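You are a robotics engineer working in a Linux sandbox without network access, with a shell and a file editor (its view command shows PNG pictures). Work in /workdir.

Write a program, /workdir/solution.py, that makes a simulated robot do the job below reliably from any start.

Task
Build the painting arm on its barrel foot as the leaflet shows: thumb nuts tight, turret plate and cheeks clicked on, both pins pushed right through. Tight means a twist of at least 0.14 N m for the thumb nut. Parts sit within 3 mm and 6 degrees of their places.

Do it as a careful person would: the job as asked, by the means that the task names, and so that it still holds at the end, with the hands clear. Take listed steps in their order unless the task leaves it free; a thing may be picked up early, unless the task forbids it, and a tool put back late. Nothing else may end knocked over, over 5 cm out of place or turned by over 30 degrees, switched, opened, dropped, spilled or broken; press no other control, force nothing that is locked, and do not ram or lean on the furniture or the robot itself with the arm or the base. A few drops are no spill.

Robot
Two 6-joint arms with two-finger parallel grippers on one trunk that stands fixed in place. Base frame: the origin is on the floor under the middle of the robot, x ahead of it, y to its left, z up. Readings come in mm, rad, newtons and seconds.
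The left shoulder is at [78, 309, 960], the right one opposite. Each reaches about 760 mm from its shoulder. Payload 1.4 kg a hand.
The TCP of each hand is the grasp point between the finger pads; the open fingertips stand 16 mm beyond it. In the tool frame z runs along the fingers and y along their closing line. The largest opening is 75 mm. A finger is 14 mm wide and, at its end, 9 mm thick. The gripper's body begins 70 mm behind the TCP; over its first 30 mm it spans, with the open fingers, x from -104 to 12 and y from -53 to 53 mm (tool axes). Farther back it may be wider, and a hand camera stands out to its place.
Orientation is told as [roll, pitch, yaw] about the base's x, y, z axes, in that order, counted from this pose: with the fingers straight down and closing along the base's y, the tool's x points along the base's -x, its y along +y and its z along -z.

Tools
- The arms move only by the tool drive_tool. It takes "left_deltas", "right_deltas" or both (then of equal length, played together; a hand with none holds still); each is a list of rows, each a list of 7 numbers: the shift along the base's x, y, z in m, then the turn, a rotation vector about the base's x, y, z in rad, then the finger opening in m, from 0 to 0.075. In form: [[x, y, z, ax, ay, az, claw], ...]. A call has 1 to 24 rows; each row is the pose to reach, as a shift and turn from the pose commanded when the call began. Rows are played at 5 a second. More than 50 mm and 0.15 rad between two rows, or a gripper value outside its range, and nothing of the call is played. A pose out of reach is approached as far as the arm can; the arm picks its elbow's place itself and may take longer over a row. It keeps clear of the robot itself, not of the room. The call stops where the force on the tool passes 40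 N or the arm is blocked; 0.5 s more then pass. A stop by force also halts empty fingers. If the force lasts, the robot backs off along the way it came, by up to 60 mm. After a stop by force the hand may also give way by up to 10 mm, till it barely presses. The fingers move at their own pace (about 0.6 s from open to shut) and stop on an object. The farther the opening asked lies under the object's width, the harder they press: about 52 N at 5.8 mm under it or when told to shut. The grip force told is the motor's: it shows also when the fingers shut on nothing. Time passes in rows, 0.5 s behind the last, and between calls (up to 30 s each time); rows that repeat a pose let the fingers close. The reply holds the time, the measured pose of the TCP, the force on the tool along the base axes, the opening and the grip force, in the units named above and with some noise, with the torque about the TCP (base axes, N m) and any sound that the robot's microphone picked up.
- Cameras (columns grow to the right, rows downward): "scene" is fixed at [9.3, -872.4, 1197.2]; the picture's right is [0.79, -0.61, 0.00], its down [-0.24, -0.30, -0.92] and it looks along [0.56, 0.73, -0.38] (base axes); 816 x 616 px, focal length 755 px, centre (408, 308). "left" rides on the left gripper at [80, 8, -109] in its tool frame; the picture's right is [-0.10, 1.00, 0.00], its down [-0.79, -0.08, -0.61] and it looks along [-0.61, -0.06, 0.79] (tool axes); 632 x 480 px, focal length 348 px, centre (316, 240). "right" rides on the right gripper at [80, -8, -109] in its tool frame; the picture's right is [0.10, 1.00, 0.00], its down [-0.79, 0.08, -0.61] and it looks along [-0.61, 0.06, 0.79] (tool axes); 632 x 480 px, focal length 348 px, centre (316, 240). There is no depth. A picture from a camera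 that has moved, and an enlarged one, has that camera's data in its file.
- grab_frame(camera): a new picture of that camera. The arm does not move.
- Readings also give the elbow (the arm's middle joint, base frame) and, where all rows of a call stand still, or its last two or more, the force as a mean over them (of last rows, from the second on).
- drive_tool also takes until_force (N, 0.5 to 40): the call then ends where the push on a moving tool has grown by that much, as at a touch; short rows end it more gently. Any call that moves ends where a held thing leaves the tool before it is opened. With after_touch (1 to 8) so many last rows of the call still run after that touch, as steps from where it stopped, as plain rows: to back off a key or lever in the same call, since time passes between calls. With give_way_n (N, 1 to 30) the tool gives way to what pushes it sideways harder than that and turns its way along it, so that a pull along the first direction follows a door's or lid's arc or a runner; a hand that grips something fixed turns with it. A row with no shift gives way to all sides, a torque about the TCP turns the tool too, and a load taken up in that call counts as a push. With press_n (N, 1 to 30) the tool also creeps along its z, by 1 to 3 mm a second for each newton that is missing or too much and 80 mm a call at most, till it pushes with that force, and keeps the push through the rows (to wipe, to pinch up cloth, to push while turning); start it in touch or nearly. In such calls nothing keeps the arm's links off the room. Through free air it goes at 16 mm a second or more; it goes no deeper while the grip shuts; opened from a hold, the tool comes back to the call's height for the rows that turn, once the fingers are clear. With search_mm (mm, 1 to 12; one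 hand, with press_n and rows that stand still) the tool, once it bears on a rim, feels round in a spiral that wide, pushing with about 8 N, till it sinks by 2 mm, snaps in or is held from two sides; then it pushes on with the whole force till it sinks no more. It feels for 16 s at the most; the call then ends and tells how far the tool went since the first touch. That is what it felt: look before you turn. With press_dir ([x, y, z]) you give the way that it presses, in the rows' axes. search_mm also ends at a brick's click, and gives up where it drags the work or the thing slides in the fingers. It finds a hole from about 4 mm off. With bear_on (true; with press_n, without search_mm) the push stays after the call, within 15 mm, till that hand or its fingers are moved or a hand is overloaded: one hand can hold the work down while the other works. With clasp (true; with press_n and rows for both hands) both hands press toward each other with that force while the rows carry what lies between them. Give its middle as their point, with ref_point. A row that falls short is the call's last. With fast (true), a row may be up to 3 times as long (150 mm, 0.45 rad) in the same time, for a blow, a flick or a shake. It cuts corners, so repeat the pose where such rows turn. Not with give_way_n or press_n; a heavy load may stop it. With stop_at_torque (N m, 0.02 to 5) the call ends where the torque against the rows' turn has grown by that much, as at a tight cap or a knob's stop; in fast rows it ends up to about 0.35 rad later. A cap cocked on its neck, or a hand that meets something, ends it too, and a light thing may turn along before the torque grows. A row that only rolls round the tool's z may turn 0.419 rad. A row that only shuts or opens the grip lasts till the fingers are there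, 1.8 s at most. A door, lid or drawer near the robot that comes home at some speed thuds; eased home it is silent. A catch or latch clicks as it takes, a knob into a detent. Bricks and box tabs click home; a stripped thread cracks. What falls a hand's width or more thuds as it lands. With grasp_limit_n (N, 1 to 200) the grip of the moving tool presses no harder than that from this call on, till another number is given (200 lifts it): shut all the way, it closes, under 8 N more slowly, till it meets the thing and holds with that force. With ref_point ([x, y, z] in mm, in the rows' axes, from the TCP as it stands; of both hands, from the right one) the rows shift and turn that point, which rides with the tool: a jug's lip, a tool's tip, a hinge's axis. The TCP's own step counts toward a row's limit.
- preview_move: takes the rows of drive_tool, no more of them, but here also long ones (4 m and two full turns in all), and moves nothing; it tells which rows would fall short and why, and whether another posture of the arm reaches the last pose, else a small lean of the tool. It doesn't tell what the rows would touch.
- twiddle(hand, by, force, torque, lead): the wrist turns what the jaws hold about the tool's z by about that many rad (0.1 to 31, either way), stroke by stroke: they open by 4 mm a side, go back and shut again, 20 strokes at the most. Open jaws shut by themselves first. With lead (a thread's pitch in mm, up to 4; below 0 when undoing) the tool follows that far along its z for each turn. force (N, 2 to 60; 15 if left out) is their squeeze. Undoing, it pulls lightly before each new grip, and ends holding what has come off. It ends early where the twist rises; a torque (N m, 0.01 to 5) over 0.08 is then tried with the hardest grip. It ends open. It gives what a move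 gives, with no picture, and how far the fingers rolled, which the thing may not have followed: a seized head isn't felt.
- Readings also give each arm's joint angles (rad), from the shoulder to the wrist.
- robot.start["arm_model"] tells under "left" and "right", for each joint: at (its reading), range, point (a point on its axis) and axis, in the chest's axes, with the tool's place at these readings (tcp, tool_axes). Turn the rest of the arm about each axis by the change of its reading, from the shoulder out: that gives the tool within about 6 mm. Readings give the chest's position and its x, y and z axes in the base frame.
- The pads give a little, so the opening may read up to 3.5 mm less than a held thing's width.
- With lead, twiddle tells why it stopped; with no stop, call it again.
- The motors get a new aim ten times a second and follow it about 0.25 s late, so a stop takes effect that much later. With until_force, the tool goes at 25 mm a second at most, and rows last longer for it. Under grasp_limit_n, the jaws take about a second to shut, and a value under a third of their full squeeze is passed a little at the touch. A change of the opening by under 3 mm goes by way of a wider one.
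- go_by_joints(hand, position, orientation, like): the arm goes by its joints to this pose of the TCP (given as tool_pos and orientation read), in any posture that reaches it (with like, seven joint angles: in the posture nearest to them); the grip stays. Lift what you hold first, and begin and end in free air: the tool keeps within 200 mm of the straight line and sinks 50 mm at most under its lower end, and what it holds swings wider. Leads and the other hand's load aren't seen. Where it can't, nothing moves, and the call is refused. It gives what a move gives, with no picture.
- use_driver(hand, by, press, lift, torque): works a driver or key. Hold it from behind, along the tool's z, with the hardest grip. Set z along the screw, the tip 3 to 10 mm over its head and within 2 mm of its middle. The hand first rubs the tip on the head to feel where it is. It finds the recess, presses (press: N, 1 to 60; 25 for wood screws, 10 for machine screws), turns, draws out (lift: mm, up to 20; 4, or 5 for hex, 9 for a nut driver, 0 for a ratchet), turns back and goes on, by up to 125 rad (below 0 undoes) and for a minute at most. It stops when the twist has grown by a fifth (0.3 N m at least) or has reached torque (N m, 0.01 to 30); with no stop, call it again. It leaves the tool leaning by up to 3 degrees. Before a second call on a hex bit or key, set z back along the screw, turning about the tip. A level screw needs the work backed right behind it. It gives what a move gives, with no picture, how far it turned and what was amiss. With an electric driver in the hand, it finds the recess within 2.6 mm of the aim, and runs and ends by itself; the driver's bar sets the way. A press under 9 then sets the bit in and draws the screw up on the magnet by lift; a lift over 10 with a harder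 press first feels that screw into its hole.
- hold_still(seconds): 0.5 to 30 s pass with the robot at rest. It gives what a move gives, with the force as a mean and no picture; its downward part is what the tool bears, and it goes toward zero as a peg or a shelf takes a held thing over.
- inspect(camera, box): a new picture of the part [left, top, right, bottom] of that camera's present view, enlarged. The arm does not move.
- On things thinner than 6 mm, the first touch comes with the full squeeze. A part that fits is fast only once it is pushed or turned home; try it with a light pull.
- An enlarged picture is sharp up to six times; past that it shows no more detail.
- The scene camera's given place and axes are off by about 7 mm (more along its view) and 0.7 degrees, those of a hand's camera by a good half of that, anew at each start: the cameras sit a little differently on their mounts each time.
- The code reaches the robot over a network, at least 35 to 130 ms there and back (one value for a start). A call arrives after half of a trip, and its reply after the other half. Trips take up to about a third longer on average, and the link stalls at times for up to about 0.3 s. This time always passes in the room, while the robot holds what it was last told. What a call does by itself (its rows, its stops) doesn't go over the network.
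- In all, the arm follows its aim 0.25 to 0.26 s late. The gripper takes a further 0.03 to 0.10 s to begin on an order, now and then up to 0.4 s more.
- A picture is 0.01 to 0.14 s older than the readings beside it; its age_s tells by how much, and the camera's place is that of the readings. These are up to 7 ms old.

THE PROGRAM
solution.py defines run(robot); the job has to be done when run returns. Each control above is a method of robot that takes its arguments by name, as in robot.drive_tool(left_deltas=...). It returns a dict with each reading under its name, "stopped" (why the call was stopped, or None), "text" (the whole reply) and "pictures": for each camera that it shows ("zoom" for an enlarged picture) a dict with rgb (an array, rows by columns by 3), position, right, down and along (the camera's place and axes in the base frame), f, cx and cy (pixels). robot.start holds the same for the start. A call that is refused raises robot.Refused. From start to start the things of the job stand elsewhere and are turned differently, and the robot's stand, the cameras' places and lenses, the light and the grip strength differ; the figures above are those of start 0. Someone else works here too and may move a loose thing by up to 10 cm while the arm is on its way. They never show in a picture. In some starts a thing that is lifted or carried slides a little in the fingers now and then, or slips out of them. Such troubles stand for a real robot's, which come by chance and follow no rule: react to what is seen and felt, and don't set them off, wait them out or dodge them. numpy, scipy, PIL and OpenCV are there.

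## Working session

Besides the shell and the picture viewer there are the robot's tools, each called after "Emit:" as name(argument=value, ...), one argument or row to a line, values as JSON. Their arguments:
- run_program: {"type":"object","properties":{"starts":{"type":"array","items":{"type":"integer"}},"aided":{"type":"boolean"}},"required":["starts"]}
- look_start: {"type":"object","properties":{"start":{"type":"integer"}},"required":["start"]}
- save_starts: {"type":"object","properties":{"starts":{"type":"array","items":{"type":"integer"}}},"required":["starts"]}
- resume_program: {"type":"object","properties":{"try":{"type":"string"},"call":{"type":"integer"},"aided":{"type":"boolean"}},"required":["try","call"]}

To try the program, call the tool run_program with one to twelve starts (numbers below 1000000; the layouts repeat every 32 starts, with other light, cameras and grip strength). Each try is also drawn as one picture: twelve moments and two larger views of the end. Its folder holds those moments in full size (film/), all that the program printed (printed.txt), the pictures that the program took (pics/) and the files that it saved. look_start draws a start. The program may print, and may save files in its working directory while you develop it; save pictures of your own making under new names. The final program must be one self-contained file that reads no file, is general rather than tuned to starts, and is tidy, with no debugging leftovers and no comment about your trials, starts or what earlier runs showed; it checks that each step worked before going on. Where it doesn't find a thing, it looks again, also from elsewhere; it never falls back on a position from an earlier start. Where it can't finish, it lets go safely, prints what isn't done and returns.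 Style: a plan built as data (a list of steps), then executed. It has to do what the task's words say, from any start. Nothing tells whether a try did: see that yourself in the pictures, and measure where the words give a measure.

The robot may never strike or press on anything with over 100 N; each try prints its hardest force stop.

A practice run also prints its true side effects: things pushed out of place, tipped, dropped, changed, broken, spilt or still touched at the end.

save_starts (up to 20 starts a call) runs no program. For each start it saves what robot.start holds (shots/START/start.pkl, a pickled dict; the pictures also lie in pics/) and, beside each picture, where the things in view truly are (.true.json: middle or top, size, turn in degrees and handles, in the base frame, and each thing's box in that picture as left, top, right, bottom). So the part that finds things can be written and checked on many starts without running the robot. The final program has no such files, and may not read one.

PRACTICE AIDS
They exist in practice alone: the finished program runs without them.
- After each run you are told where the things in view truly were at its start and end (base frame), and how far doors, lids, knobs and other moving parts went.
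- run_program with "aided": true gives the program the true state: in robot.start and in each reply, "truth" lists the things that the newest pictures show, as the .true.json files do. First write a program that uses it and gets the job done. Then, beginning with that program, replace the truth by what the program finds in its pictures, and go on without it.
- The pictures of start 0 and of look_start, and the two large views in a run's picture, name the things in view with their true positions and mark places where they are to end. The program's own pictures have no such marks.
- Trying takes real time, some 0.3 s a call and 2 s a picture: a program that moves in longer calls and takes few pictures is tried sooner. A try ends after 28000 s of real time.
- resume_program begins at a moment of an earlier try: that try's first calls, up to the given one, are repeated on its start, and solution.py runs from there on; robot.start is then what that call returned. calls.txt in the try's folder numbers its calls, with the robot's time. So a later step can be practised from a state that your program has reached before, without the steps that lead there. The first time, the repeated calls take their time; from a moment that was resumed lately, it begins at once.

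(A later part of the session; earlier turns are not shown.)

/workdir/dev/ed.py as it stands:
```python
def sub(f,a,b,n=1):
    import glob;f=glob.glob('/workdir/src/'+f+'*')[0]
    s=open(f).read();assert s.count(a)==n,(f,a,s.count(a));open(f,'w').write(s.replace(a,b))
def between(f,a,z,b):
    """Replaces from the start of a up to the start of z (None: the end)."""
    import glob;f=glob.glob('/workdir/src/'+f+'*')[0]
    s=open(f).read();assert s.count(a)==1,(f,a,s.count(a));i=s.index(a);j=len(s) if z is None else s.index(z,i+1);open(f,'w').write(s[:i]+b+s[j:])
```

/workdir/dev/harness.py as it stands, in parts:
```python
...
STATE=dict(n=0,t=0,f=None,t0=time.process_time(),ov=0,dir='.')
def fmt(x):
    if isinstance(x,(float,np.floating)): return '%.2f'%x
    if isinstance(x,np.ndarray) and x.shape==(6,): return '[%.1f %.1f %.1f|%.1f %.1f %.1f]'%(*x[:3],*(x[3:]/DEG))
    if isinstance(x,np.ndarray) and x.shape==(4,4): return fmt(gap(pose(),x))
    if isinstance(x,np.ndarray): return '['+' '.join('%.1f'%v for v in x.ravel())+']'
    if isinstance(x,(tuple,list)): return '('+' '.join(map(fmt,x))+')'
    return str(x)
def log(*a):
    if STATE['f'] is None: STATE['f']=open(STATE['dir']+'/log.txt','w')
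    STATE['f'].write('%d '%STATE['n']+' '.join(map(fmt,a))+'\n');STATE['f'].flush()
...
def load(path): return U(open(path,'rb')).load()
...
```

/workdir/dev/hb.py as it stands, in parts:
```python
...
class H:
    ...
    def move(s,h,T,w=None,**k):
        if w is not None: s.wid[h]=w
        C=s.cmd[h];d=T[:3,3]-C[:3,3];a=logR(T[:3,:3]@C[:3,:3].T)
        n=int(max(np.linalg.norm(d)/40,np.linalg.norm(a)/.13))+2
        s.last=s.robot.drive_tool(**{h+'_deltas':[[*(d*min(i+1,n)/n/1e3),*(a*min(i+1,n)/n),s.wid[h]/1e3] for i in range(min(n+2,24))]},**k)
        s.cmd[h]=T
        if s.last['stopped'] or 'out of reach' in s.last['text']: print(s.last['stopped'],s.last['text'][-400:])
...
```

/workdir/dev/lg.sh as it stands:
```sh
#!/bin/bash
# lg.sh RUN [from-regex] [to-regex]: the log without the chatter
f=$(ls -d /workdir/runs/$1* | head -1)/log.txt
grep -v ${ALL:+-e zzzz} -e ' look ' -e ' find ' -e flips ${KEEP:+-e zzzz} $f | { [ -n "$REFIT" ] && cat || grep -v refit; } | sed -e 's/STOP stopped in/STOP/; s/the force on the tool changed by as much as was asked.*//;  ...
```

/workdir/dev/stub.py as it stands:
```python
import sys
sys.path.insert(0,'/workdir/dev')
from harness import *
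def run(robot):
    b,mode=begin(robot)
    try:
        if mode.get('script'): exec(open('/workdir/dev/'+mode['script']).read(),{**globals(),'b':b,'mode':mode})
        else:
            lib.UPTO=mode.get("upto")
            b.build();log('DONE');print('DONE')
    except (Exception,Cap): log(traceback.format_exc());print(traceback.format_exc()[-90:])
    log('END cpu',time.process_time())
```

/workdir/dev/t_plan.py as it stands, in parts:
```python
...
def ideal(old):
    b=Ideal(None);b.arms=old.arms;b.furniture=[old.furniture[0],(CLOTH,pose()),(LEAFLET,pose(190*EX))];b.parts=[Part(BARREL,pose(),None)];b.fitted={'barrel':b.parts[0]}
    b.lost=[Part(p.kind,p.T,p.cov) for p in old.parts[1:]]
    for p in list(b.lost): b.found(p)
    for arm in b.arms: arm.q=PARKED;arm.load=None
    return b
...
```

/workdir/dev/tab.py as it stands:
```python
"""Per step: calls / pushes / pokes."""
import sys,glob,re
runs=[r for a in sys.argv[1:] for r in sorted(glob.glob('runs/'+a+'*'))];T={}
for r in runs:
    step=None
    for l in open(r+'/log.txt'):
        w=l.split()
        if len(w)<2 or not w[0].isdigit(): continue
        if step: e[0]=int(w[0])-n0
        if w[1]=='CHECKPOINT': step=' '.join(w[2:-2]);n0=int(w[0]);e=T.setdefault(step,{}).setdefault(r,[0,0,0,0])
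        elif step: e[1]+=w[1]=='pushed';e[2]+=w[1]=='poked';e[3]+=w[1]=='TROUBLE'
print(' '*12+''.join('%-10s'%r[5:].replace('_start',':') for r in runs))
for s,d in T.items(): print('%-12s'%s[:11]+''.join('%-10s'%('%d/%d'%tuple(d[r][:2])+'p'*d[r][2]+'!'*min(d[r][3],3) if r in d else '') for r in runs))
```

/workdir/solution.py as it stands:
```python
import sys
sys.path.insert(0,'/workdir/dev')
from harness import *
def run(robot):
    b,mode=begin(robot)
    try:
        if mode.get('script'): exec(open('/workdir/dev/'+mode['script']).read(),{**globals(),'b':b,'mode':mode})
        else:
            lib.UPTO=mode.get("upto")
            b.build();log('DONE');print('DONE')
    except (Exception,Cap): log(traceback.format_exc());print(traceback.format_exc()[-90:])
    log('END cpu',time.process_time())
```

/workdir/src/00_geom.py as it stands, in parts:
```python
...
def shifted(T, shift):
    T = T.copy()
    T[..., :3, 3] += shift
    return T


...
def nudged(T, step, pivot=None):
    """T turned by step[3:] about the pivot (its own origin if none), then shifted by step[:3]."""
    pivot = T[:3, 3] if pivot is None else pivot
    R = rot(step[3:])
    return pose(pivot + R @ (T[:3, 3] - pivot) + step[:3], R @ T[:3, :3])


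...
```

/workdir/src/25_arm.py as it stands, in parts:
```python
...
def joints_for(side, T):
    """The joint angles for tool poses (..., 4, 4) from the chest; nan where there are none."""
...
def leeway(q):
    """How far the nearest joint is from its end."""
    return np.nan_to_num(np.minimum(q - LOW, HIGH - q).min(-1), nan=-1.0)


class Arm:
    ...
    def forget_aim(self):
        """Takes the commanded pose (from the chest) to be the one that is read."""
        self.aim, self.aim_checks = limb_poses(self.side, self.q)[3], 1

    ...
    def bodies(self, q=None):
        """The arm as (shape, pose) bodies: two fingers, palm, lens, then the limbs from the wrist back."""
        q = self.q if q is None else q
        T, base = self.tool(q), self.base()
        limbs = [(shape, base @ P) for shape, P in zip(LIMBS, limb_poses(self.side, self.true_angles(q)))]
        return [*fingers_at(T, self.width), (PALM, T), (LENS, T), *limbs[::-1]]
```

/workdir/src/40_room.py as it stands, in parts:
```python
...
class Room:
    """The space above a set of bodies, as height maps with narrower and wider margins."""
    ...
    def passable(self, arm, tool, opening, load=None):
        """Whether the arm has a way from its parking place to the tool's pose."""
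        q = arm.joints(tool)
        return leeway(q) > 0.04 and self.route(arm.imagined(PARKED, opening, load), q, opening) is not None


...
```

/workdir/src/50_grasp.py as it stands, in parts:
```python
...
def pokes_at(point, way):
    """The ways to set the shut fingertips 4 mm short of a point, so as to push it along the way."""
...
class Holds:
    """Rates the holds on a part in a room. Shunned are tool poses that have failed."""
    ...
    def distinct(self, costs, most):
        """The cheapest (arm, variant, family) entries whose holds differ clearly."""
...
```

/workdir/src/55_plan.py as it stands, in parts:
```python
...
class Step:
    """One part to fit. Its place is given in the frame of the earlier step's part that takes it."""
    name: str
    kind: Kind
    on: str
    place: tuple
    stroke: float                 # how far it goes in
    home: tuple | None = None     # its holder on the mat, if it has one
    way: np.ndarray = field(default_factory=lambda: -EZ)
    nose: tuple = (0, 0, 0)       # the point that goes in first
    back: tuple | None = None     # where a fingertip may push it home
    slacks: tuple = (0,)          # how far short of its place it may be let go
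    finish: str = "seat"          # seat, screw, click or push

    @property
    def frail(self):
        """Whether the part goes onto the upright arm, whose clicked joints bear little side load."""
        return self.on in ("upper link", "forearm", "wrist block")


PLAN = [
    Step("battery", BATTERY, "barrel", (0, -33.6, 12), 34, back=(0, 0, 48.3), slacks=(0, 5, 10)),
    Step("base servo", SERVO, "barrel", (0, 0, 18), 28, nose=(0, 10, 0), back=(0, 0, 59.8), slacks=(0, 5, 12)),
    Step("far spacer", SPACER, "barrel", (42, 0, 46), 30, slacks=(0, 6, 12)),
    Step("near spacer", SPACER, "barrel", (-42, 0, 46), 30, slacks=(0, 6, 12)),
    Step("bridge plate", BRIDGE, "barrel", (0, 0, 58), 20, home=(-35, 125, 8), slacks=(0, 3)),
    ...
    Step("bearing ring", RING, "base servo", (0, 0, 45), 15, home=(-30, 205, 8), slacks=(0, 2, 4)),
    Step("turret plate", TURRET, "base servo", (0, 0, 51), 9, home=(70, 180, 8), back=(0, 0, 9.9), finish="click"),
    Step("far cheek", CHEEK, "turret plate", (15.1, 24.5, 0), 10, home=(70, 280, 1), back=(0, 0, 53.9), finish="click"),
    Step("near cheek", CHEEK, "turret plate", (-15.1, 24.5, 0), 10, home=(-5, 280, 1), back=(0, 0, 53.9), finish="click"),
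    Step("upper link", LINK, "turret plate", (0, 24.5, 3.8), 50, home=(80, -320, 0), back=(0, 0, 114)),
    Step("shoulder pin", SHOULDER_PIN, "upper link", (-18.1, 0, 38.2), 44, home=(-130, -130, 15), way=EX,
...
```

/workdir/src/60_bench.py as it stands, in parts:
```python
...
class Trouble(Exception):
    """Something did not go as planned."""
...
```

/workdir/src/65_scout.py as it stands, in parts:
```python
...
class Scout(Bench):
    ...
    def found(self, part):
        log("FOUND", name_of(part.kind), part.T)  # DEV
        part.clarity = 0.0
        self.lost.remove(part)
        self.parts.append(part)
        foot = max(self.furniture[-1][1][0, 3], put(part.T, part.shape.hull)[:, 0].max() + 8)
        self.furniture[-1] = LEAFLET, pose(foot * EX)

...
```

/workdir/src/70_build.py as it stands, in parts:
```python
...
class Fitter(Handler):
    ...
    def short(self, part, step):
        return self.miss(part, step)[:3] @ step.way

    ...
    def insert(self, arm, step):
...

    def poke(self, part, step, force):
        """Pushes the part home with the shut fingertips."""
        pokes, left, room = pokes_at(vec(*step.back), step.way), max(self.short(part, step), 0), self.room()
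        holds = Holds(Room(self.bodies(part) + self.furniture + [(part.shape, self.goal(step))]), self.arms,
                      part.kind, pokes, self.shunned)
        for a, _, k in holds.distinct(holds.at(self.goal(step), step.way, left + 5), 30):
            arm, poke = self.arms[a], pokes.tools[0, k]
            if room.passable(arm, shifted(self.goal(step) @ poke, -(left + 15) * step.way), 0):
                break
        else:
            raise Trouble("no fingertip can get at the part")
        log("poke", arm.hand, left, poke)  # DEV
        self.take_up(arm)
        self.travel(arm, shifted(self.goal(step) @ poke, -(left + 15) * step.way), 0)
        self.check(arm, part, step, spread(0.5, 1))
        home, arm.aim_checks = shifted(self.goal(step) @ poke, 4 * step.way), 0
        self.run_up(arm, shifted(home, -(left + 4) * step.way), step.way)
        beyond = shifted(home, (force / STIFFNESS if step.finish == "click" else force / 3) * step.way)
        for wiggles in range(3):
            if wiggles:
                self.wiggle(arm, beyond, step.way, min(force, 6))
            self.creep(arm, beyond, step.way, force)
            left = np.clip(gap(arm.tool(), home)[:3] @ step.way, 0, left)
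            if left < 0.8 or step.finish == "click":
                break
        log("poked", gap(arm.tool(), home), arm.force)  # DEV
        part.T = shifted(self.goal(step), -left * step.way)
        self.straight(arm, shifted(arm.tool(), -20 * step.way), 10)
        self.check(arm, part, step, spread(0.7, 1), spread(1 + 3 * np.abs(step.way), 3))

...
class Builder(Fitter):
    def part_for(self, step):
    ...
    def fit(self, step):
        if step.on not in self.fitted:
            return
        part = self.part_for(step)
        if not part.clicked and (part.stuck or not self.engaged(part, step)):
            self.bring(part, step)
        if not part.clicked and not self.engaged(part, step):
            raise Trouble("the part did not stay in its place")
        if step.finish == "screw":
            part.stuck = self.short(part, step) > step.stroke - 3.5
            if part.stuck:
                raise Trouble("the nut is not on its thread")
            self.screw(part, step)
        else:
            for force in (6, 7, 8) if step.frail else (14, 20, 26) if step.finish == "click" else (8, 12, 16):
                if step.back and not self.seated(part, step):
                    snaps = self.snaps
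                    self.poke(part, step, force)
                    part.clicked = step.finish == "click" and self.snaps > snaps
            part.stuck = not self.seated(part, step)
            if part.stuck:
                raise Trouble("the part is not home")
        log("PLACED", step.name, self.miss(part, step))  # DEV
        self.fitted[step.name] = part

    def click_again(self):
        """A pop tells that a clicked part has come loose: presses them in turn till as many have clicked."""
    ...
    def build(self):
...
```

Emit:
resume_program(
  try="022_start0",
  call=1214,
)

```text
start 0: the program crashed; ended at 1706 s after 0 calls; force stops 0; side effects: none; picture: runs/026_start0/film.png
truly, at the start (base frame, mm): base servo middle [427.0, 241.0, 770.0], turned 77.0 degrees; battery middle [584.0, 188.0, 776.0], turned -156.0 degrees; spacer middle [397.0, -137.0, 758.0], turned 137.0 degrees; spacer middle [430.0, 109.0, 758.0], turned 130.0 degrees; bridge plate middle [525.0, 20.0, 762.0], turned -90.0 degrees; bearing ring middle [530.0, 100.0, 763.0], turned -90.0 degrees; upper link middle [640.0, -425.0, 809.0], turned -90.0 degrees; forearm middle [497.0, -511.0, 748.0], turned -162.0 degrees; shoulder pin middle [446.0, -235.0, 767.0], turned -90.0 degrees; elbow pin middle [440.0, -295.0, 767.0], turned -90.0 degrees; wrist block middle [735.0, -59.0, 751.0], turned 162.0 degrees; wrist servo middle [528.0, -402.0, 767.0], turned 132.0 degrees; pink wrist brush middle [480.0, -415.0, 799.0], turned -90.0 degrees; thumb nut middle [462.0, 160.0, 758.0], turned 57.0 degrees; thumb nut middle [504.0, 210.0, 758.0], turned -131.0 degrees; turret plate middle [630.0, 82.0, 765.0], turned -90.0 degrees
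truly, at the end (base frame, mm): base servo middle [550.0, -94.0, 800.0], turned -89.0 degrees; battery middle [551.0, -138.0, 788.0], turned 91.0 degrees; spacer middle [388.0, -140.0, 758.0], turned 138.0 degrees; spacer middle [592.0, -103.0, 804.0], turned 129.0 degrees; bridge plate middle [551.0, -104.0, 812.0], turned -89.0 degrees; bearing ring middle [510.0, 110.0, 763.0], turned -88.0 degrees; upper link middle [638.0, -421.0, 809.0], turned -89.0 degrees; forearm middle [497.0, -511.0, 748.0], turned -162.0 degrees; shoulder pin middle [440.0, -237.0, 767.0], turned -88.0 degrees; elbow pin middle [435.0, -297.0, 767.0], turned -89.0 degrees; wrist block middle [438.0, -541.0, 765.0], turned -10.0 degrees; wrist servo middle [526.0, -401.0, 767.0], turned 134.0 degrees; pink wrist brush middle [478.0, -415.0, 799.0], turned -89.0 degrees; thumb nut middle [483.0, 95.0, 762.0], turned 95.0 degrees; thumb nut middle [508.0, -105.0, 827.0], turned -168.0 degrees; turret plate middle [620.0, 70.0, 765.0], turned -63.0 degrees
Traceback (most recent call last):
  File "solution.py", line 5, in run
    b,mode=begin(robot)
           ~~~~~^^^^^^^
  File "/workdir/dev/harness.py", line 92, in begin
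    f=sorted(glob.glob('/workdir/runs/*/ck_*_%s.pkl'%key(robot.start))) or glob.glob('/workdir/runs/%s*/ck_%d_*.pkl'%(mode['run'],mode['call']))
                                                                                                                      ~~~~^^^^^^^
KeyError: 'run'
```

```bash
cd /workdir; ls runs | tail -2; W=140 dev/lg.sh 024 | grep -v -e creep | head -150
```

```text
023_start2
026_start0ls: cannot access '/workdir/runs/024*': No such file or directory
grep: /log.txt: No such file or directory
```

```bash
cd /workdir; cat dev/mock.py; python -c "import pyflakes" ; nproc; free -m
```

```text
from harness import *
class Mock:
    """Ideal kinematics, no physics, stale pictures."""
    Refused=KeyError
    def __init__(s,n):
        s.start=pickle.load(open(f'/workdir/shots/{n}/start.pkl','rb'));s.r={k:v for k,v in s.start.items() if k!='pictures'};s.calls=0
    def drive_tool(s,**k):
        for h,side in SIDES.items():
            rows=k.get(h+'_deltas')
            if not rows: continue
            T0=limb_poses(side,np.delete(s.r[h+'_joint angles'],2))[3];P=T0;assert len(rows)<=24
            for x in rows:
                T=nudged(T0,np.r_[np.array(x[:3])*1e3,x[3:6]]);g=gap(P,T);assert norm(g[:3])<50 and norm(g[3:])<.15,g;P=T;q=joints_for(side,T);assert leeway(q)>0
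            s.r[h+'_joint angles']=np.insert(q,2,0);s.r[h+'_width']=x[6]*1e3;s.calls+=1
        return dict(s.r,stopped=None,text='')
    def grab_frame(s,camera,**k): return dict(pictures={camera:s.start['pictures'][camera],'zoom':s.start['pictures'][camera]})
    inspect=grab_frame
if __name__=='__main__':
    STATE['dir']='/workdir/view'
    for n in sys.argv[1:]:
        m=Mock(n);b=Bench(m);t0=time.time()
        b.look=lambda arm:print(arm.hand,arm.q,arm.tool()[:3,3]) or []
        b.survey();print(m.calls,time.time()-t0)
2
               total        used        free      shared  buff/cache   available
Mem:            3987         346        3508          13         354        3640
Swap:              0           0           0Traceback (most recent call last):
  File "<string>", line 1, in <module>
    import pyflakes
ModuleNotFoundError: No module named 'pyflakes'
```

```bash
cd /workdir; cat > dev/t_mock.py <<'E'
"""Runs the whole plan on ideal kinematics with vision stubbed out, to catch slips in the code."""
from harness import *
import t_plan
STATE['dir']='/workdir/view';lib.checkpoint=lambda b,t:print(t,STATE['n'],flush=True);lib.show=lambda *a:None;lib.ONLY=None;lib.UPTO=None
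class Robot:
    Refused=KeyError
    def __init__(s,b): s.b=b;s.q={a.hand:PARKED.copy() for a in b.arms};s.w={a.hand:75 for a in b.arms};s.hold=0;s.stall=0
    def drive_tool(s,**k):
        STATE['n']+=1;r=dict(stopped=None,text='')
        for h,side in SIDES.items():
            rows=k.get(h+'_deltas')
            if rows:
                arm=next(a for a in s.b.arms if a.hand==h);T0=P=arm.aim;assert len(rows)<=24
                for x in rows:
                    T=nudged(T0,np.r_[np.array(x[:3])*1e3,x[3:6]]);g=gap(P,T);assert norm(g[:3])<50 and norm(g[3:])<.15,g;P=T;q=joints_for(side,T);assert leeway(q)>0
                if not(sys._getframe(5).f_code.co_name=='creep' and RANDOM.random()<.08): s.q[h]=q
                s.w[h]=max(x[6]*1e3,s.hold-1)
                if k.get('press_n')==12: r['heard']='snap'
                if k.get('stop_at_torque')==TIGHT_TWIST: r['stopped']='torque'
            r.update({h+'_joint angles':np.insert(s.q[h],2,0),h+'_tool_pos':(0,0,0),h+'_orientation':(0,0,0),h+'_width':s.w[h],h+'_force':(0,0,0),h+'_wrist_torque':(0,0,0)})
        return r
class B(Builder):
    def watch(s,*a): return []
    look=watch
    def scene_view(s,*a): return None
    def review(s): pass
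    def refit(s,part,views,*d,others=(),least=0):
        if len(others) and not any(a.load is part for a in s.arms) and part.kind not in(NUT,SHOULDER_PIN,ELBOW_PIN): part.T=others[-1]
        return True
    def search(s):
        for p in list(s.lost): s.found(p)
    def draw_near(s,part,move): part.handled=True;s.robot.hold=0;g=super().draw_near(part,move);s.robot.hold=move.width;return g
    def release(s,arm): s.robot.hold=0;super().release(arm)
    def screw(s,nut,step): s.robot.hold=19.8;super().screw(nut,step);s.robot.hold=0;s.pops=0
    def loosened(s): s.pops=1;s.click_again();return super().loosened()
lib.sights_of=lambda *a:[]
b=t_plan.ideal(load(f'dev/found_{sys.argv[1]}.pkl'));b.__class__=B;b.robot=Robot(b)
for a in b.arms: a.forget_aim();a.width=a.opening=75
b.build();print('done',STATE['n'])
E
timeout 550 python dev/t_mock.py 2 2>&1 | tail -40; grep -c wiggled view/log.txt; grep TROUBLE view/log.txt
```

```text
battery 0
base servo 20
far spacer 40
near spacer 63
bridge plate 86
far thumb nut 105
near thumb nut 169
bearing ring 233
turret plate 250
far cheek 268
near cheek 288
upper link 308
shoulder pin 335
forearm 387
elbow pin 427
wrist block 460
wrist servo 494
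brush 513
inspect 544
A clicked part popped, and was not heard to click again.
done 548
13
```

```bash
cd /workdir; cat > /tmp/e.py <<'E'
import sys,re;sys.path.insert(0,'/workdir/dev')
from ed import *
s=open('/workdir/src/55_plan.py').read()
s=re.sub(r'back=(\([^()]*\))',r'backs=[\1]',s)
s=s.replace('    back: tuple | None = None     # where a fingertip may push it home','    backs: list | tuple = ()      # where a fingertip may push it home')
s=s.replace('''home=(70, 280, 1), backs=[(0, 0, 53.9)], finish="click"),''','''home=(70, 280, 1),
         backs=[(0, 0, 53.9), (5.5, 0, 53.9)], finish="click"),''')
s=s.replace('''home=(-5, 280, 1), backs=[(0, 0, 53.9)], finish="click"),''','''home=(-5, 280, 1),
         backs=[(0, 0, 53.9), (-5.5, 0, 53.9)], finish="click"),''')
s=s.replace('''home=(70, 180, 8), backs=[(0, 0, 9.9)], finish="click"),''','''home=(70, 180, 8),
         backs=[(0, 0, 9.9), (0, -12, 9.9)], finish="click"),''')
open('/workdir/src/55_plan.py','w').write(s)
between('70','    def poke(self, part, step, force):','        log("poke", arm.hand','''    def way_to_poke(self, part, step, left):
        """An arm and its tool's pose on the part from which to push it in by what is left."""
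        goal, room = self.goal(step), self.room()
        at_home = Room(self.bodies(part) + self.furniture + [(part.shape, goal)])
        for point in step.backs:
            pokes = pokes_at(vec(*point), step.way)
            holds = Holds(at_home, self.arms, part.kind, pokes, self.shunned)
            for a, _, k in holds.distinct(holds.at(goal, step.way, left + 5), 30):
                if room.passable(self.arms[a], shifted(goal @ pokes.tools[0, k], -(left + 15) * step.way), 0):
                    return self.arms[a], pokes.tools[0, k]
        raise Trouble("no fingertip can get at the part")

    def poke(self, part, step, force):
        """Pushes the part home with the shut fingertips."""
        left = max(self.short(part, step), 0)
        arm, poke = self.way_to_poke(part, step, left)
''')
sub('70','if step.back and','if step.backs and')
s=open('/workdir/dev/stub.py').read().replace("log('END cpu',time.process_time())","import resource;log('END cpu',time.process_time(),'MB',resource.getrusage(0).ru_maxrss//1024)");open('/workdir/dev/stub.py','w').write(s)
E
python /tmp/e.py; cp dev/stub.py solution.py; cat > /tmp/t.py <<'E'
import sys;sys.path.insert(0,'/workdir/dev')
from t_plan import *
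for s in (2,12,13):
    b=ideal(load(f'dev/found_{s}.pkl'))
    for st in PLAN:
        p=b.part_for(st);p.T=b.goal(st);b.fitted[st.name]=p
        if st.name in('shoulder pin','elbow pin','brush'):
            o=''
            for c in PLAN[8:11]:
                try: arm,P=b.way_to_poke(b.fitted[c.name],c,0);o+=' | %s %s'%(arm.hand,fmt(P))
                except Trouble: o+=' | none'
            print(s,st.name,o)
E
python /tmp/t.py
```

```text
2 shoulder pin  | right [-1.4 -4.5 31.7|80.1 138.8 56.3] | right [5.5 -12.4 71.5|0.0 147.4 103.2] | right [-18.4 0.0 70.1|0.0 110.0 0.0]
2 elbow pin  | none | none | none
2 brush  | none | none | none
12 shoulder pin  | right [0.0 -10.6 28.1|-90.7 90.7 52.4] | none | right [-18.4 0.0 70.1|0.0 110.0 0.0]
12 elbow pin  | none | none | none
12 brush  | none | none | none
13 shoulder pin  | left [-3.5 -3.2 31.7|108.1 108.1 48.2] | left [5.5 12.4 71.5|-0.0 -147.4 103.2] | left [-18.4 0.0 70.1|0.0 110.0 0.0]
13 elbow pin  | none | none | none
13 brush  | none | none | none
```

```bash
cd /workdir; echo '{"cap":2700}' > dev/mode.json; rm -rf /tmp/src_027; cp -r src /tmp/src_027
```

```text
(no output)
```

Emit:
run_program(
  starts=[4,3,44,5,6,8,10,14],
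)

```text
start 4: the program ran to its end; ended at 2256 s after 1817 calls; force stops 0; side effects: none; picture: runs/027_start4/film.png
truly, at the start (base frame, mm): base servo middle [316.0, -202.0, 770.0], turned 84.0 degrees; battery middle [391.0, -64.0, 776.0], turned -49.0 degrees; spacer middle [542.0, 247.0, 758.0], turned -132.0 degrees; spacer middle [389.0, 65.0, 758.0], turned 113.0 degrees; bridge plate middle [475.0, 70.0, 762.0], turned -90.0 degrees; bearing ring middle [480.0, 150.0, 763.0], turned -90.0 degrees; upper link middle [590.0, -375.0, 809.0], turned -90.0 degrees; forearm middle [694.0, -381.0, 760.0], turned 40.0 degrees; shoulder pin middle [396.0, -185.0, 767.0], turned -90.0 degrees; elbow pin middle [390.0, -245.0, 767.0], turned -90.0 degrees; wrist block middle [688.0, -90.0, 751.0], turned 125.0 degrees; wrist servo middle [427.0, -401.0, 767.0], turned 116.0 degrees; pink wrist brush middle [430.0, -365.0, 799.0], turned -90.0 degrees; thumb nut middle [418.0, 160.0, 758.0], turned -142.0 degrees; thumb nut middle [406.0, 226.0, 758.0], turned 165.0 degrees; turret plate middle [580.0, 132.0, 765.0], turned -90.0 degrees
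truly, at the end (base frame, mm): base servo middle [510.0, -45.0, 800.0], turned -89.0 degrees; battery middle [511.0, -88.0, 788.0], turned -90.0 degrees; spacer middle [469.0, -55.0, 804.0], turned -104.0 degrees; spacer middle [552.0, -55.0, 804.0], turned 111.0 degrees; bridge plate middle [510.0, -54.0, 812.0], turned -90.0 degrees; bearing ring middle [510.0, -54.0, 818.0], turned -90.0 degrees; upper link middle [510.0, -31.0, 882.0], turned -89.0 degrees; forearm middle [511.0, -50.0, 927.0], turned -88.0 degrees; shoulder pin middle [508.0, -31.0, 863.0], turned -89.0 degrees; elbow pin middle [508.0, -32.0, 926.0], turned -89.0 degrees; wrist block middle [513.0, -116.0, 934.0], turned -88.0 degrees; wrist servo middle [512.0, -100.0, 949.0], turned -88.0 degrees; pink wrist brush middle [513.0, -134.0, 921.0], turned -86.0 degrees; thumb nut middle [468.0, -55.0, 821.0], turned -159.0 degrees; thumb nut middle [552.0, -55.0, 821.0], turned 140.0 degrees; turret plate middle [510.0, -48.0, 826.0], turned -89.0 degrees
DONE

start 3: the program ran to its end; ended at 2050 s after 1323 calls; force stops 0; side effects: none; picture: runs/027_start3/film.png
truly, at the start (base frame, mm): base servo middle [387.0, 117.0, 782.0], turned -16.0 degrees; battery middle [713.0, 54.0, 748.0], turned 127.0 degrees; spacer middle [439.0, 184.0, 758.0], turned -78.0 degrees; bridge plate middle [525.0, 170.0, 762.0], turned -90.0 degrees; bearing ring middle [530.0, 250.0, 763.0], turned -90.0 degrees; upper link middle [640.0, -275.0, 809.0], turned -90.0 degrees; forearm middle [697.0, -197.0, 760.0], turned 175.0 degrees; shoulder pin middle [446.0, -85.0, 767.0], turned -90.0 degrees; elbow pin middle [440.0, -145.0, 767.0], turned -90.0 degrees; wrist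 block middle [711.0, -317.0, 757.0], turned -37.0 degrees; wrist servo middle [491.0, -217.0, 767.0], turned 32.0 degrees; thumb nut middle [480.0, 285.0, 758.0], turned -90.0 degrees; thumb nut middle [489.0, 378.0, 750.0], turned -180.0 degrees; turret plate middle [630.0, 232.0, 765.0], turned -90.0 degrees; shoulder cheek middle [555.0, 325.0, 780.0], turned -90.0 degrees; shoulder cheek middle [630.0, 325.0, 780.0], turned -90.0 degrees
truly, at the end (base frame, mm): base servo middle [560.0, 55.0, 800.0], turned -90.0 degrees; battery middle [560.0, 11.0, 788.0], turned -90.0 degrees; spacer middle [518.0, 45.0, 804.0], turned -103.0 degrees; spacer middle [603.0, 45.0, 804.0], turned -100.0 degrees; bridge plate middle [560.0, 45.0, 812.0], turned -91.0 degrees; bearing ring middle [561.0, 45.0, 818.0], turned -91.0 degrees; upper link middle [640.0, -275.0, 809.0], turned -90.0 degrees; forearm middle [697.0, -197.0, 760.0], turned 175.0 degrees; shoulder pin middle [446.0, -85.0, 767.0], turned -90.0 degrees; elbow pin middle [440.0, -145.0, 767.0], turned -90.0 degrees; wrist block middle [703.0, -334.0, 751.0], turned -36.0 degrees; wrist servo middle [491.0, -217.0, 767.0], turned 32.0 degrees; pink wrist brush middle [480.0, -265.0, 799.0], turned -90.0 degrees; thumb nut middle [602.0, 45.0, 821.0], turned -109.0 degrees; thumb nut middle [518.0, 45.0, 821.0], turned 90.0 degrees; turret plate middle [618.0, 250.0, 765.0], turned -90.0 degrees
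e(f"the {step.name} is not to be found")
lib.Impasse: the turret plate is not to be found

start 44: the program ran to its end; ended at 2319 s after 1848 calls; force stops 0; side effects: none; picture: runs/027_start44/film.png
truly, at the start (base frame, mm): base servo middle [700.0, 108.0, 770.0], turned -98.0 degrees; battery middle [444.0, 333.0, 764.0], turned 61.0 degrees; spacer middle [487.0, 123.0, 758.0], turned 9.0 degrees; spacer middle [455.0, 289.0, 746.0], turned 123.0 degrees; bridge plate middle [525.0, 70.0, 762.0], turned -90.0 degrees; bearing ring middle [530.0, 150.0, 763.0], turned -90.0 degrees; upper link middle [640.0, -375.0, 809.0], turned -90.0 degrees; forearm middle [410.0, -78.0, 771.0], turned -56.0 degrees; shoulder pin middle [446.0, -185.0, 767.0], turned -90.0 degrees; elbow pin middle [440.0, -245.0, 767.0], turned -90.0 degrees; wrist block middle [504.0, -297.0, 763.0], turned 27.0 degrees; wrist servo middle [352.0, -259.0, 746.0], turned 109.0 degrees; pink wrist brush middle [480.0, -365.0, 799.0], turned -90.0 degrees; thumb nut middle [480.0, 185.0, 758.0], turned -90.0 degrees; thumb nut middle [481.0, 221.0, 758.0], turned -113.0 degrees; turret plate middle [630.0, 132.0, 765.0], turned -90.0 degrees
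truly, at the end (base frame, mm): base servo middle [561.0, -45.0, 800.0], turned -90.0 degrees; battery middle [560.0, -88.0, 788.0], turned 90.0 degrees; spacer middle [603.0, -55.0, 804.0], turned 4.0 degrees; spacer middle [519.0, -55.0, 804.0], turned 122.0 degrees; bridge plate middle [561.0, -55.0, 812.0], turned -90.0 degrees; bearing ring middle [561.0, -55.0, 818.0], turned -90.0 degrees; upper link middle [561.0, -32.0, 882.0], turned -91.0 degrees; forearm middle [561.0, -51.0, 927.0], turned -91.0 degrees; shoulder pin middle [559.0, -31.0, 864.0], turned -91.0 degrees; elbow pin middle [559.0, -33.0, 926.0], turned -91.0 degrees; wrist block middle [560.0, -117.0, 934.0], turned -91.0 degrees; wrist servo middle [560.0, -101.0, 949.0], turned -91.0 degrees; pink wrist brush middle [559.0, -135.0, 921.0], turned -92.0 degrees; thumb nut middle [603.0, -55.0, 821.0], turned -107.0 degrees; thumb nut middle [519.0, -55.0, 821.0], turned -131.0 degrees; turret plate middle [561.0, -48.0, 826.0], turned -91.0 degrees
DONE

start 5: the program ran to its end; ended at 1882 s after 1188 calls; force stops 0; side effects: none; picture: runs/027_start5/film.png
truly, at the start (base frame, mm): base servo middle [426.0, 196.0, 782.0], turned -83.0 degrees; battery middle [290.0, 36.0, 776.0], turned -36.0 degrees; spacer middle [350.0, 2.0, 758.0], turned -108.0 degrees; spacer middle [577.0, 179.0, 758.0], turned 141.0 degrees; bridge plate middle [425.0, 20.0, 762.0], turned -90.0 degrees; bearing ring middle [430.0, 100.0, 763.0], turned -90.0 degrees; upper link middle [540.0, -425.0, 809.0], turned -90.0 degrees; forearm middle [577.0, -346.0, 763.0], turned -155.0 degrees; shoulder pin middle [346.0, -235.0, 767.0], turned -90.0 degrees; elbow pin middle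 [340.0, -295.0, 767.0], turned -90.0 degrees; wrist block middle [603.0, -50.0, 756.0], turned 76.0 degrees; wrist servo middle [571.0, -209.0, 767.0], turned 144.0 degrees; pink wrist brush middle [380.0, -415.0, 799.0], turned -90.0 degrees; thumb nut middle [366.0, 113.0, 758.0], turned -70.0 degrees; thumb nut middle [442.0, 279.0, 746.0], turned -15.0 degrees; turret plate middle [530.0, 82.0, 765.0], turned -90.0 degrees
truly, at the end (base frame, mm): base servo middle [460.0, -94.0, 800.0], turned -90.0 degrees; battery middle [460.0, -138.0, 788.0], turned -90.0 degrees; spacer middle [502.0, -104.0, 804.0], turned 150.0 degrees; spacer middle [418.0, -104.0, 804.0], turned 138.0 degrees; bridge plate middle [460.0, -104.0, 812.0], turned -90.0 degrees; bearing ring middle [460.0, -104.0, 818.0], turned -91.0 degrees; upper link middle [540.0, -425.0, 809.0], turned -90.0 degrees; forearm middle [578.0, -345.0, 763.0], turned -156.0 degrees; shoulder pin middle [346.0, -235.0, 767.0], turned -90.0 degrees; elbow pin middle [340.0, -295.0, 767.0], turned -90.0 degrees; wrist block middle [328.0, -361.0, 780.0], turned -131.0 degrees; wrist servo middle [334.0, -121.0, 767.0], turned 29.0 degrees; pink wrist brush middle [380.0, -415.0, 799.0], turned -90.0 degrees; thumb nut middle [418.0, -104.0, 821.0], turned -93.0 degrees; thumb nut middle [502.0, -104.0, 821.0], turned -44.0 degrees; turret plate middle [530.0, 83.0, 765.0], turned -91.0 degrees
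e(f"the {step.name} is not to be found")
lib.Impasse: the turret plate is not to be found

start 6: the program ran to its end; ended at 2284 s after 1427 calls; force stops 0; side effects: none; picture: runs/027_start6/film.png
truly, at the start (base frame, mm): base servo middle [485.0, 348.0, 770.0], turned -41.0 degrees; battery middle [439.0, -93.0, 776.0], turned -124.0 degrees; spacer middle [446.0, 38.0, 758.0], turned 67.0 degrees; spacer middle [692.0, 318.0, 746.0], turned -7.0 degrees; bridge plate middle [525.0, 120.0, 762.0], turned -90.0 degrees; bearing ring middle [530.0, 200.0, 763.0], turned -90.0 degrees; upper link middle [640.0, -325.0, 809.0], turned -90.0 degrees; forearm middle [700.0, -153.0, 753.0], turned 105.0 degrees; shoulder pin middle [446.0, -135.0, 767.0], turned -90.0 degrees; elbow pin middle [440.0, -195.0, 767.0], turned -90.0 degrees; wrist block middle [354.0, -15.0, 756.0], turned 79.0 degrees; wrist servo middle [519.0, -278.0, 767.0], turned -95.0 degrees; pink wrist brush middle [480.0, -315.0, 799.0], turned -90.0 degrees; thumb nut middle [480.0, 235.0, 758.0], turned -90.0 degrees; thumb nut middle [480.0, 285.0, 758.0], turned -90.0 degrees; turret plate middle [630.0, 182.0, 765.0], turned -90.0 degrees
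truly, at the end (base frame, mm): base servo middle [561.0, 5.0, 800.0], turned -90.0 degrees; battery middle [561.0, -39.0, 788.0], turned -90.0 degrees; spacer middle [602.0, -5.0, 804.0], turned 65.0 degrees; spacer middle [518.0, -5.0, 804.0], turned 131.0 degrees; bridge plate middle [560.0, -5.0, 812.0], turned -90.0 degrees; bearing ring middle [561.0, -5.0, 818.0], turned -90.0 degrees; upper link middle [640.0, -325.0, 809.0], turned -90.0 degrees; forearm middle [546.0, -190.0, 771.0], turned 180.0 degrees; shoulder pin middle [446.0, -135.0, 767.0], turned -90.0 degrees; elbow pin middle [441.0, -195.0, 767.0], turned -90.0 degrees; wrist block middle [354.0, -15.0, 756.0], turned 79.0 degrees; wrist servo middle [519.0, -278.0, 767.0], turned -95.0 degrees; pink wrist brush middle [480.0, -315.0, 799.0], turned -90.0 degrees; thumb nut middle [603.0, -5.0, 821.0], turned -132.0 degrees; thumb nut middle [519.0, -5.0, 821.0], turned -111.0 degrees; turret plate middle [650.0, 172.0, 765.0], turned -54.0 degrees
.parts.remove(part)
    ~~~~~~~~~~~~~~~~~^^^^^^
ValueError: list.remove(x): x not in list

start 8: the program ran to its end; ended at 3469 s after 2700 calls; force stops 0; side effects: pa wrist is still touched; picture: runs/027_start8/film.png
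truly, at the start (base frame, mm): base servo middle [366.0, 283.0, 782.0], turned -114.0 degrees; battery middle [341.0, 345.0, 776.0], turned 179.0 degrees; spacer middle [392.0, -21.0, 758.0], turned 170.0 degrees; spacer middle [354.0, 198.0, 758.0], turned -59.0 degrees; bridge plate middle [475.0, 170.0, 762.0], turned -90.0 degrees; bearing ring middle [480.0, 250.0, 763.0], turned -90.0 degrees; upper link middle [590.0, -275.0, 809.0], turned -90.0 degrees; forearm middle [350.0, -235.0, 771.0], turned 123.0 degrees; shoulder pin middle [396.0, -85.0, 767.0], turned -90.0 degrees; elbow pin middle [390.0, -145.0, 767.0], turned -90.0 degrees; wrist block middle [635.0, 112.0, 762.0], turned 48.0 degrees; wrist servo middle [343.0, -48.0, 767.0], turned -132.0 degrees; pink wrist brush middle [430.0, -265.0, 799.0], turned -90.0 degrees; thumb nut middle [425.0, 245.0, 758.0], turned -84.0 degrees; thumb nut middle [429.0, 364.0, 758.0], turned -132.0 degrees; turret plate middle [580.0, 232.0, 765.0], turned -90.0 degrees
truly, at the end (base frame, mm): base servo middle [512.0, 55.0, 800.0], turned -90.0 degrees; spacer middle [470.0, 45.0, 804.0], turned 90.0 degrees; spacer middle [554.0, 45.0, 804.0], turned -60.0 degrees; bridge plate middle [512.0, 45.0, 812.0], turned -91.0 degrees; upper link middle [512.0, 70.0, 882.0], turned -89.0 degrees; forearm middle [512.0, 52.0, 928.0], turned -89.0 degrees; shoulder pin middle [499.0, 70.0, 863.0], turned -90.0 degrees; elbow pin middle [510.0, 70.0, 925.0], turned -89.0 degrees; wrist block middle [514.0, -6.0, 970.0], turned -89.0 degrees; wrist servo middle [344.0, -48.0, 767.0], turned -132.0 degrees; pink wrist brush middle [431.0, -265.0, 799.0], turned -90.0 degrees; thumb nut middle [554.0, 45.0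, 821.0], turned -111.0 degrees; thumb nut middle [470.0, 45.0, 821.0], turned -162.0 degrees; turret plate middle [512.0, 52.0, 826.0], turned -89.0 degrees; shoulder cheek middle [526.0, 70.0, 849.0], turned -89.0 degrees; shoulder cheek middle [496.0, 69.0, 849.0], turned 89.0 degrees
cap')
                                        ^^^^^^^^^^^^^^^^^^^^^
harness.Cap: call cap

start 10: the program ran to its end; ended at 2399 s after 1906 calls; force stops 0; side effects: none; picture: runs/027_start10/film.png
truly, at the start (base frame, mm): base servo middle [333.0, 322.0, 770.0], turned 167.0 degrees; battery middle [611.0, 125.0, 764.0], turned -90.0 degrees; spacer middle [269.0, 189.0, 746.0], turned 32.0 degrees; spacer middle [511.0, 275.0, 746.0], turned 118.0 degrees; bridge plate middle [425.0, 70.0, 762.0], turned -90.0 degrees; bearing ring middle [430.0, 150.0, 763.0], turned -90.0 degrees; upper link middle [540.0, -375.0, 809.0], turned -90.0 degrees; forearm middle [303.0, -53.0, 771.0], turned 127.0 degrees; shoulder pin middle [346.0, -185.0, 767.0], turned -90.0 degrees; elbow pin middle [340.0, -245.0, 767.0], turned -90.0 degrees; wrist block middle [612.0, -424.0, 751.0], turned -148.0 degrees; wrist servo middle [509.0, -237.0, 767.0], turned -118.0 degrees; pink wrist brush middle [380.0, -365.0, 799.0], turned -90.0 degrees; thumb nut middle [380.0, 185.0, 758.0], turned -90.0 degrees; thumb nut middle [380.0, 235.0, 758.0], turned -90.0 degrees; turret plate middle [530.0, 132.0, 765.0], turned -90.0 degrees
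truly, at the end (base frame, mm): base servo middle [460.0, -44.0, 800.0], turned -89.0 degrees; battery middle [461.0, -88.0, 788.0], turned -90.0 degrees; spacer middle [502.0, -54.0, 804.0], turned 44.0 degrees; spacer middle [419.0, -54.0, 804.0], turned -123.0 degrees; bridge plate middle [460.0, -54.0, 812.0], turned -90.0 degrees; bearing ring middle [460.0, -54.0, 818.0], turned -90.0 degrees; upper link middle [460.0, -31.0, 882.0], turned -90.0 degrees; forearm middle [460.0, -50.0, 927.0], turned -89.0 degrees; shoulder pin middle [458.0, -30.0, 864.0], turned -90.0 degrees; elbow pin middle [458.0, -32.0, 926.0], turned -90.0 degrees; wrist block middle [461.0, -116.0, 934.0], turned -88.0 degrees; wrist servo middle [460.0, -100.0, 949.0], turned -88.0 degrees; pink wrist brush middle [462.0, -134.0, 921.0], turned -83.0 degrees; thumb nut middle [502.0, -54.0, 821.0], turned -108.0 degrees; thumb nut middle [418.0, -54.0, 821.0], turned -105.0 degrees; turret plate middle [460.0, -48.0, 826.0], turned -90.0 degrees
DONE

start 14: the program ran to its end; ended at 2394 s after 1721 calls; force stops 0; side effects: none; picture: runs/027_start14/film.png
truly, at the start (base frame, mm): base servo middle [264.0, 58.0, 770.0], turned 92.0 degrees; battery middle [320.0, 297.0, 764.0], turned -94.0 degrees; spacer middle [425.0, 258.0, 758.0], turned 91.0 degrees; spacer middle [592.0, 227.0, 746.0], turned -4.0 degrees; bridge plate middle [425.0, 70.0, 762.0], turned -90.0 degrees; bearing ring middle [430.0, 150.0, 763.0], turned -90.0 degrees; upper link middle [540.0, -375.0, 809.0], turned -90.0 degrees; forearm middle [444.0, -467.0, 759.0], turned 167.0 degrees; shoulder pin middle [346.0, -185.0, 767.0], turned -90.0 degrees; elbow pin middle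 [340.0, -245.0, 767.0], turned -90.0 degrees; wrist block middle [307.0, -351.0, 763.0], turned 49.0 degrees; wrist servo middle [296.0, -53.0, 767.0], turned 25.0 degrees; pink wrist brush middle [380.0, -365.0, 799.0], turned -90.0 degrees; thumb nut middle [356.0, 206.0, 758.0], turned 38.0 degrees; thumb nut middle [484.0, 329.0, 746.0], turned 155.0 degrees; turret plate middle [530.0, 132.0, 765.0], turned -90.0 degrees
truly, at the end (base frame, mm): base servo middle [461.0, -44.0, 800.0], turned -90.0 degrees; battery middle [461.0, -88.0, 788.0], turned 90.0 degrees; spacer middle [419.0, -55.0, 804.0], turned -152.0 degrees; spacer middle [503.0, -55.0, 804.0], turned -3.0 degrees; bridge plate middle [461.0, -54.0, 812.0], turned -90.0 degrees; upper link middle [461.0, -31.0, 882.0], turned -91.0 degrees; forearm middle [461.0, -50.0, 927.0], turned -91.0 degrees; shoulder pin middle [459.0, -30.0, 864.0], turned -91.0 degrees; elbow pin middle [459.0, -32.0, 926.0], turned -91.0 degrees; wrist block middle [461.0, -116.0, 934.0], turned -91.0 degrees; wrist servo middle [460.0, -100.0, 949.0], turned -91.0 degrees; pink wrist brush middle [460.0, -134.0, 921.0], turned -89.0 degrees; thumb nut middle [419.0, -54.0, 821.0], turned 14.0 degrees; thumb nut middle [503.0, -54.0, 821.0], turned 139.0 degrees; turret plate middle [461.0, -48.0, 826.0], turned -91.0 degrees; shoulder cheek middle [476.0, -30.0, 849.0], turned -90.0 degrees
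DONE
```

```bash
cd /workdir; R=$(ls runs | tail -1 | cut -c1-3); python dev/tab.py $R; grep -H -E 'TROUBLE|HEARD (pop|thud)|END|Error|Impasse' runs/${R}_*/log.txt | sed 's/runs.//; s/.log.txt//' | cut -c1-140
```

```text
            027:10    027:14    027:3     027:4     027:44    027:5     027:6     027:8     
prepare     29/0      29/0      222/0!    38/0      0/0       113/0!    139/0     0/0       
battery     49/1      46/1      116/1!    56/1      62/2      54/1      45/1      67/3      
base servo  106/1     79/1      88/2      55/2      101/1     90/2      42/1      63/1      
far spacer  144/6     54/3      97/6      46/1      75/1      46/1      59/1      45/1      
near spacer 150/8     51/1      63/1      52/1      97/3      62/1      123/4     71/1      
bridge plat 43/1      105/6     100/7     66/3      46/1      48/2      154/8!    50/2      
far thumb n 217/3     240/3!    235/1     215/1     237/1     193/1     299/1     206/1!!   
near thumb  181/1     207/1     196/1     219/3     185/1     189/1     228/1!    197/1     
bearing rin 40/2      38/1      40/1      70/3      36/1      68/3      41/1      52/1      
turret plat 54/1      70/1      119/0     63/3      105/1     270/0!!   246/0!    48/1      
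far cheek   49/1      101/3               123/4     89/3                          69/1      
near cheek  59/1      44/1                42/1      41/1                          441/16!!  
upper link  70/1      70/3                51/1      117/4                         81/3      
shoulder pi 129/2p    109/1p              111/1p    113/4p                        114/1ppp  
forearm     193/9     121/4               96/2      111/3                         689/31!!  
elbow pin   80/2p     86/2p               94/1p     99/1p                         70/1p     
wrist block 59/1      92/1                53/1      103/2                         383/11!!  
wrist servo 57/1      48/1                86/1      84/1                                    
brush       135/5     62/1                214/9     81/1                                    
inspect     11/0      14/0                12/0      13/0                                    
027_start10:1906 END cpu 256.08 MB 486
027_start14:436 TROUBLE far thumb nut the part is not where it should be
027_start14:1721 END cpu 258.83 MB 489
027_start3:78 TROUBLE battery a part has been moved
027_start3:283 TROUBLE battery the part slipped out of the fingers
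027_start3:    raise Impasse(f"the {step.name} is not to be found")
027_start3:lib.Impasse: the turret plate is not to be found
027_start3:1323 END cpu 331.26 MB 619
027_start4:1817 END cpu 253.85 MB 488
027_start44:1848 END cpu 254.82 MB 486
027_start5:73 TROUBLE wrist block the part is not where it should be
027_start5:934 TROUBLE turret plate the part slipped out of the fingers
027_start5:935 TROUBLE clearing the arm was stopped on its way
027_start5:    raise Impasse(f"the {step.name} is not to be found")
027_start5:lib.Impasse: the turret plate is not to be found
027_start5:1188 END cpu 393.56 MB 656
027_start6:517 TROUBLE bridge plate the part is not home
027_start6:1116 TROUBLE near thumb nut row 1 steps farther than a row can; nothing moved
027_start6:1200 TROUBLE turret plate the part is not where it should be
027_start6:ValueError: list.remove(x): x not in list
027_start6:1427 END cpu 360.78 MB 669
027_start8:369 TROUBLE far thumb nut the part slipped out of the fingers
027_start8:370 TROUBLE clearing the arm was stopped on its way
027_start8:942 HEARD thud
027_start8:942 TROUBLE near cheek the part slipped out of the fingers
027_start8:1249 TROUBLE near cheek the part would not go in
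027_start8:1761 TROUBLE forearm the part is not home
027_start8:2101 TROUBLE forearm the part would not go in
027_start8:2409 TROUBLE wrist block the fingers did not close on the part
027_start8:2432 TROUBLE wrist block the fingers did not close on the part
027_start8:2701 END cpu 349.27 MB 486
```

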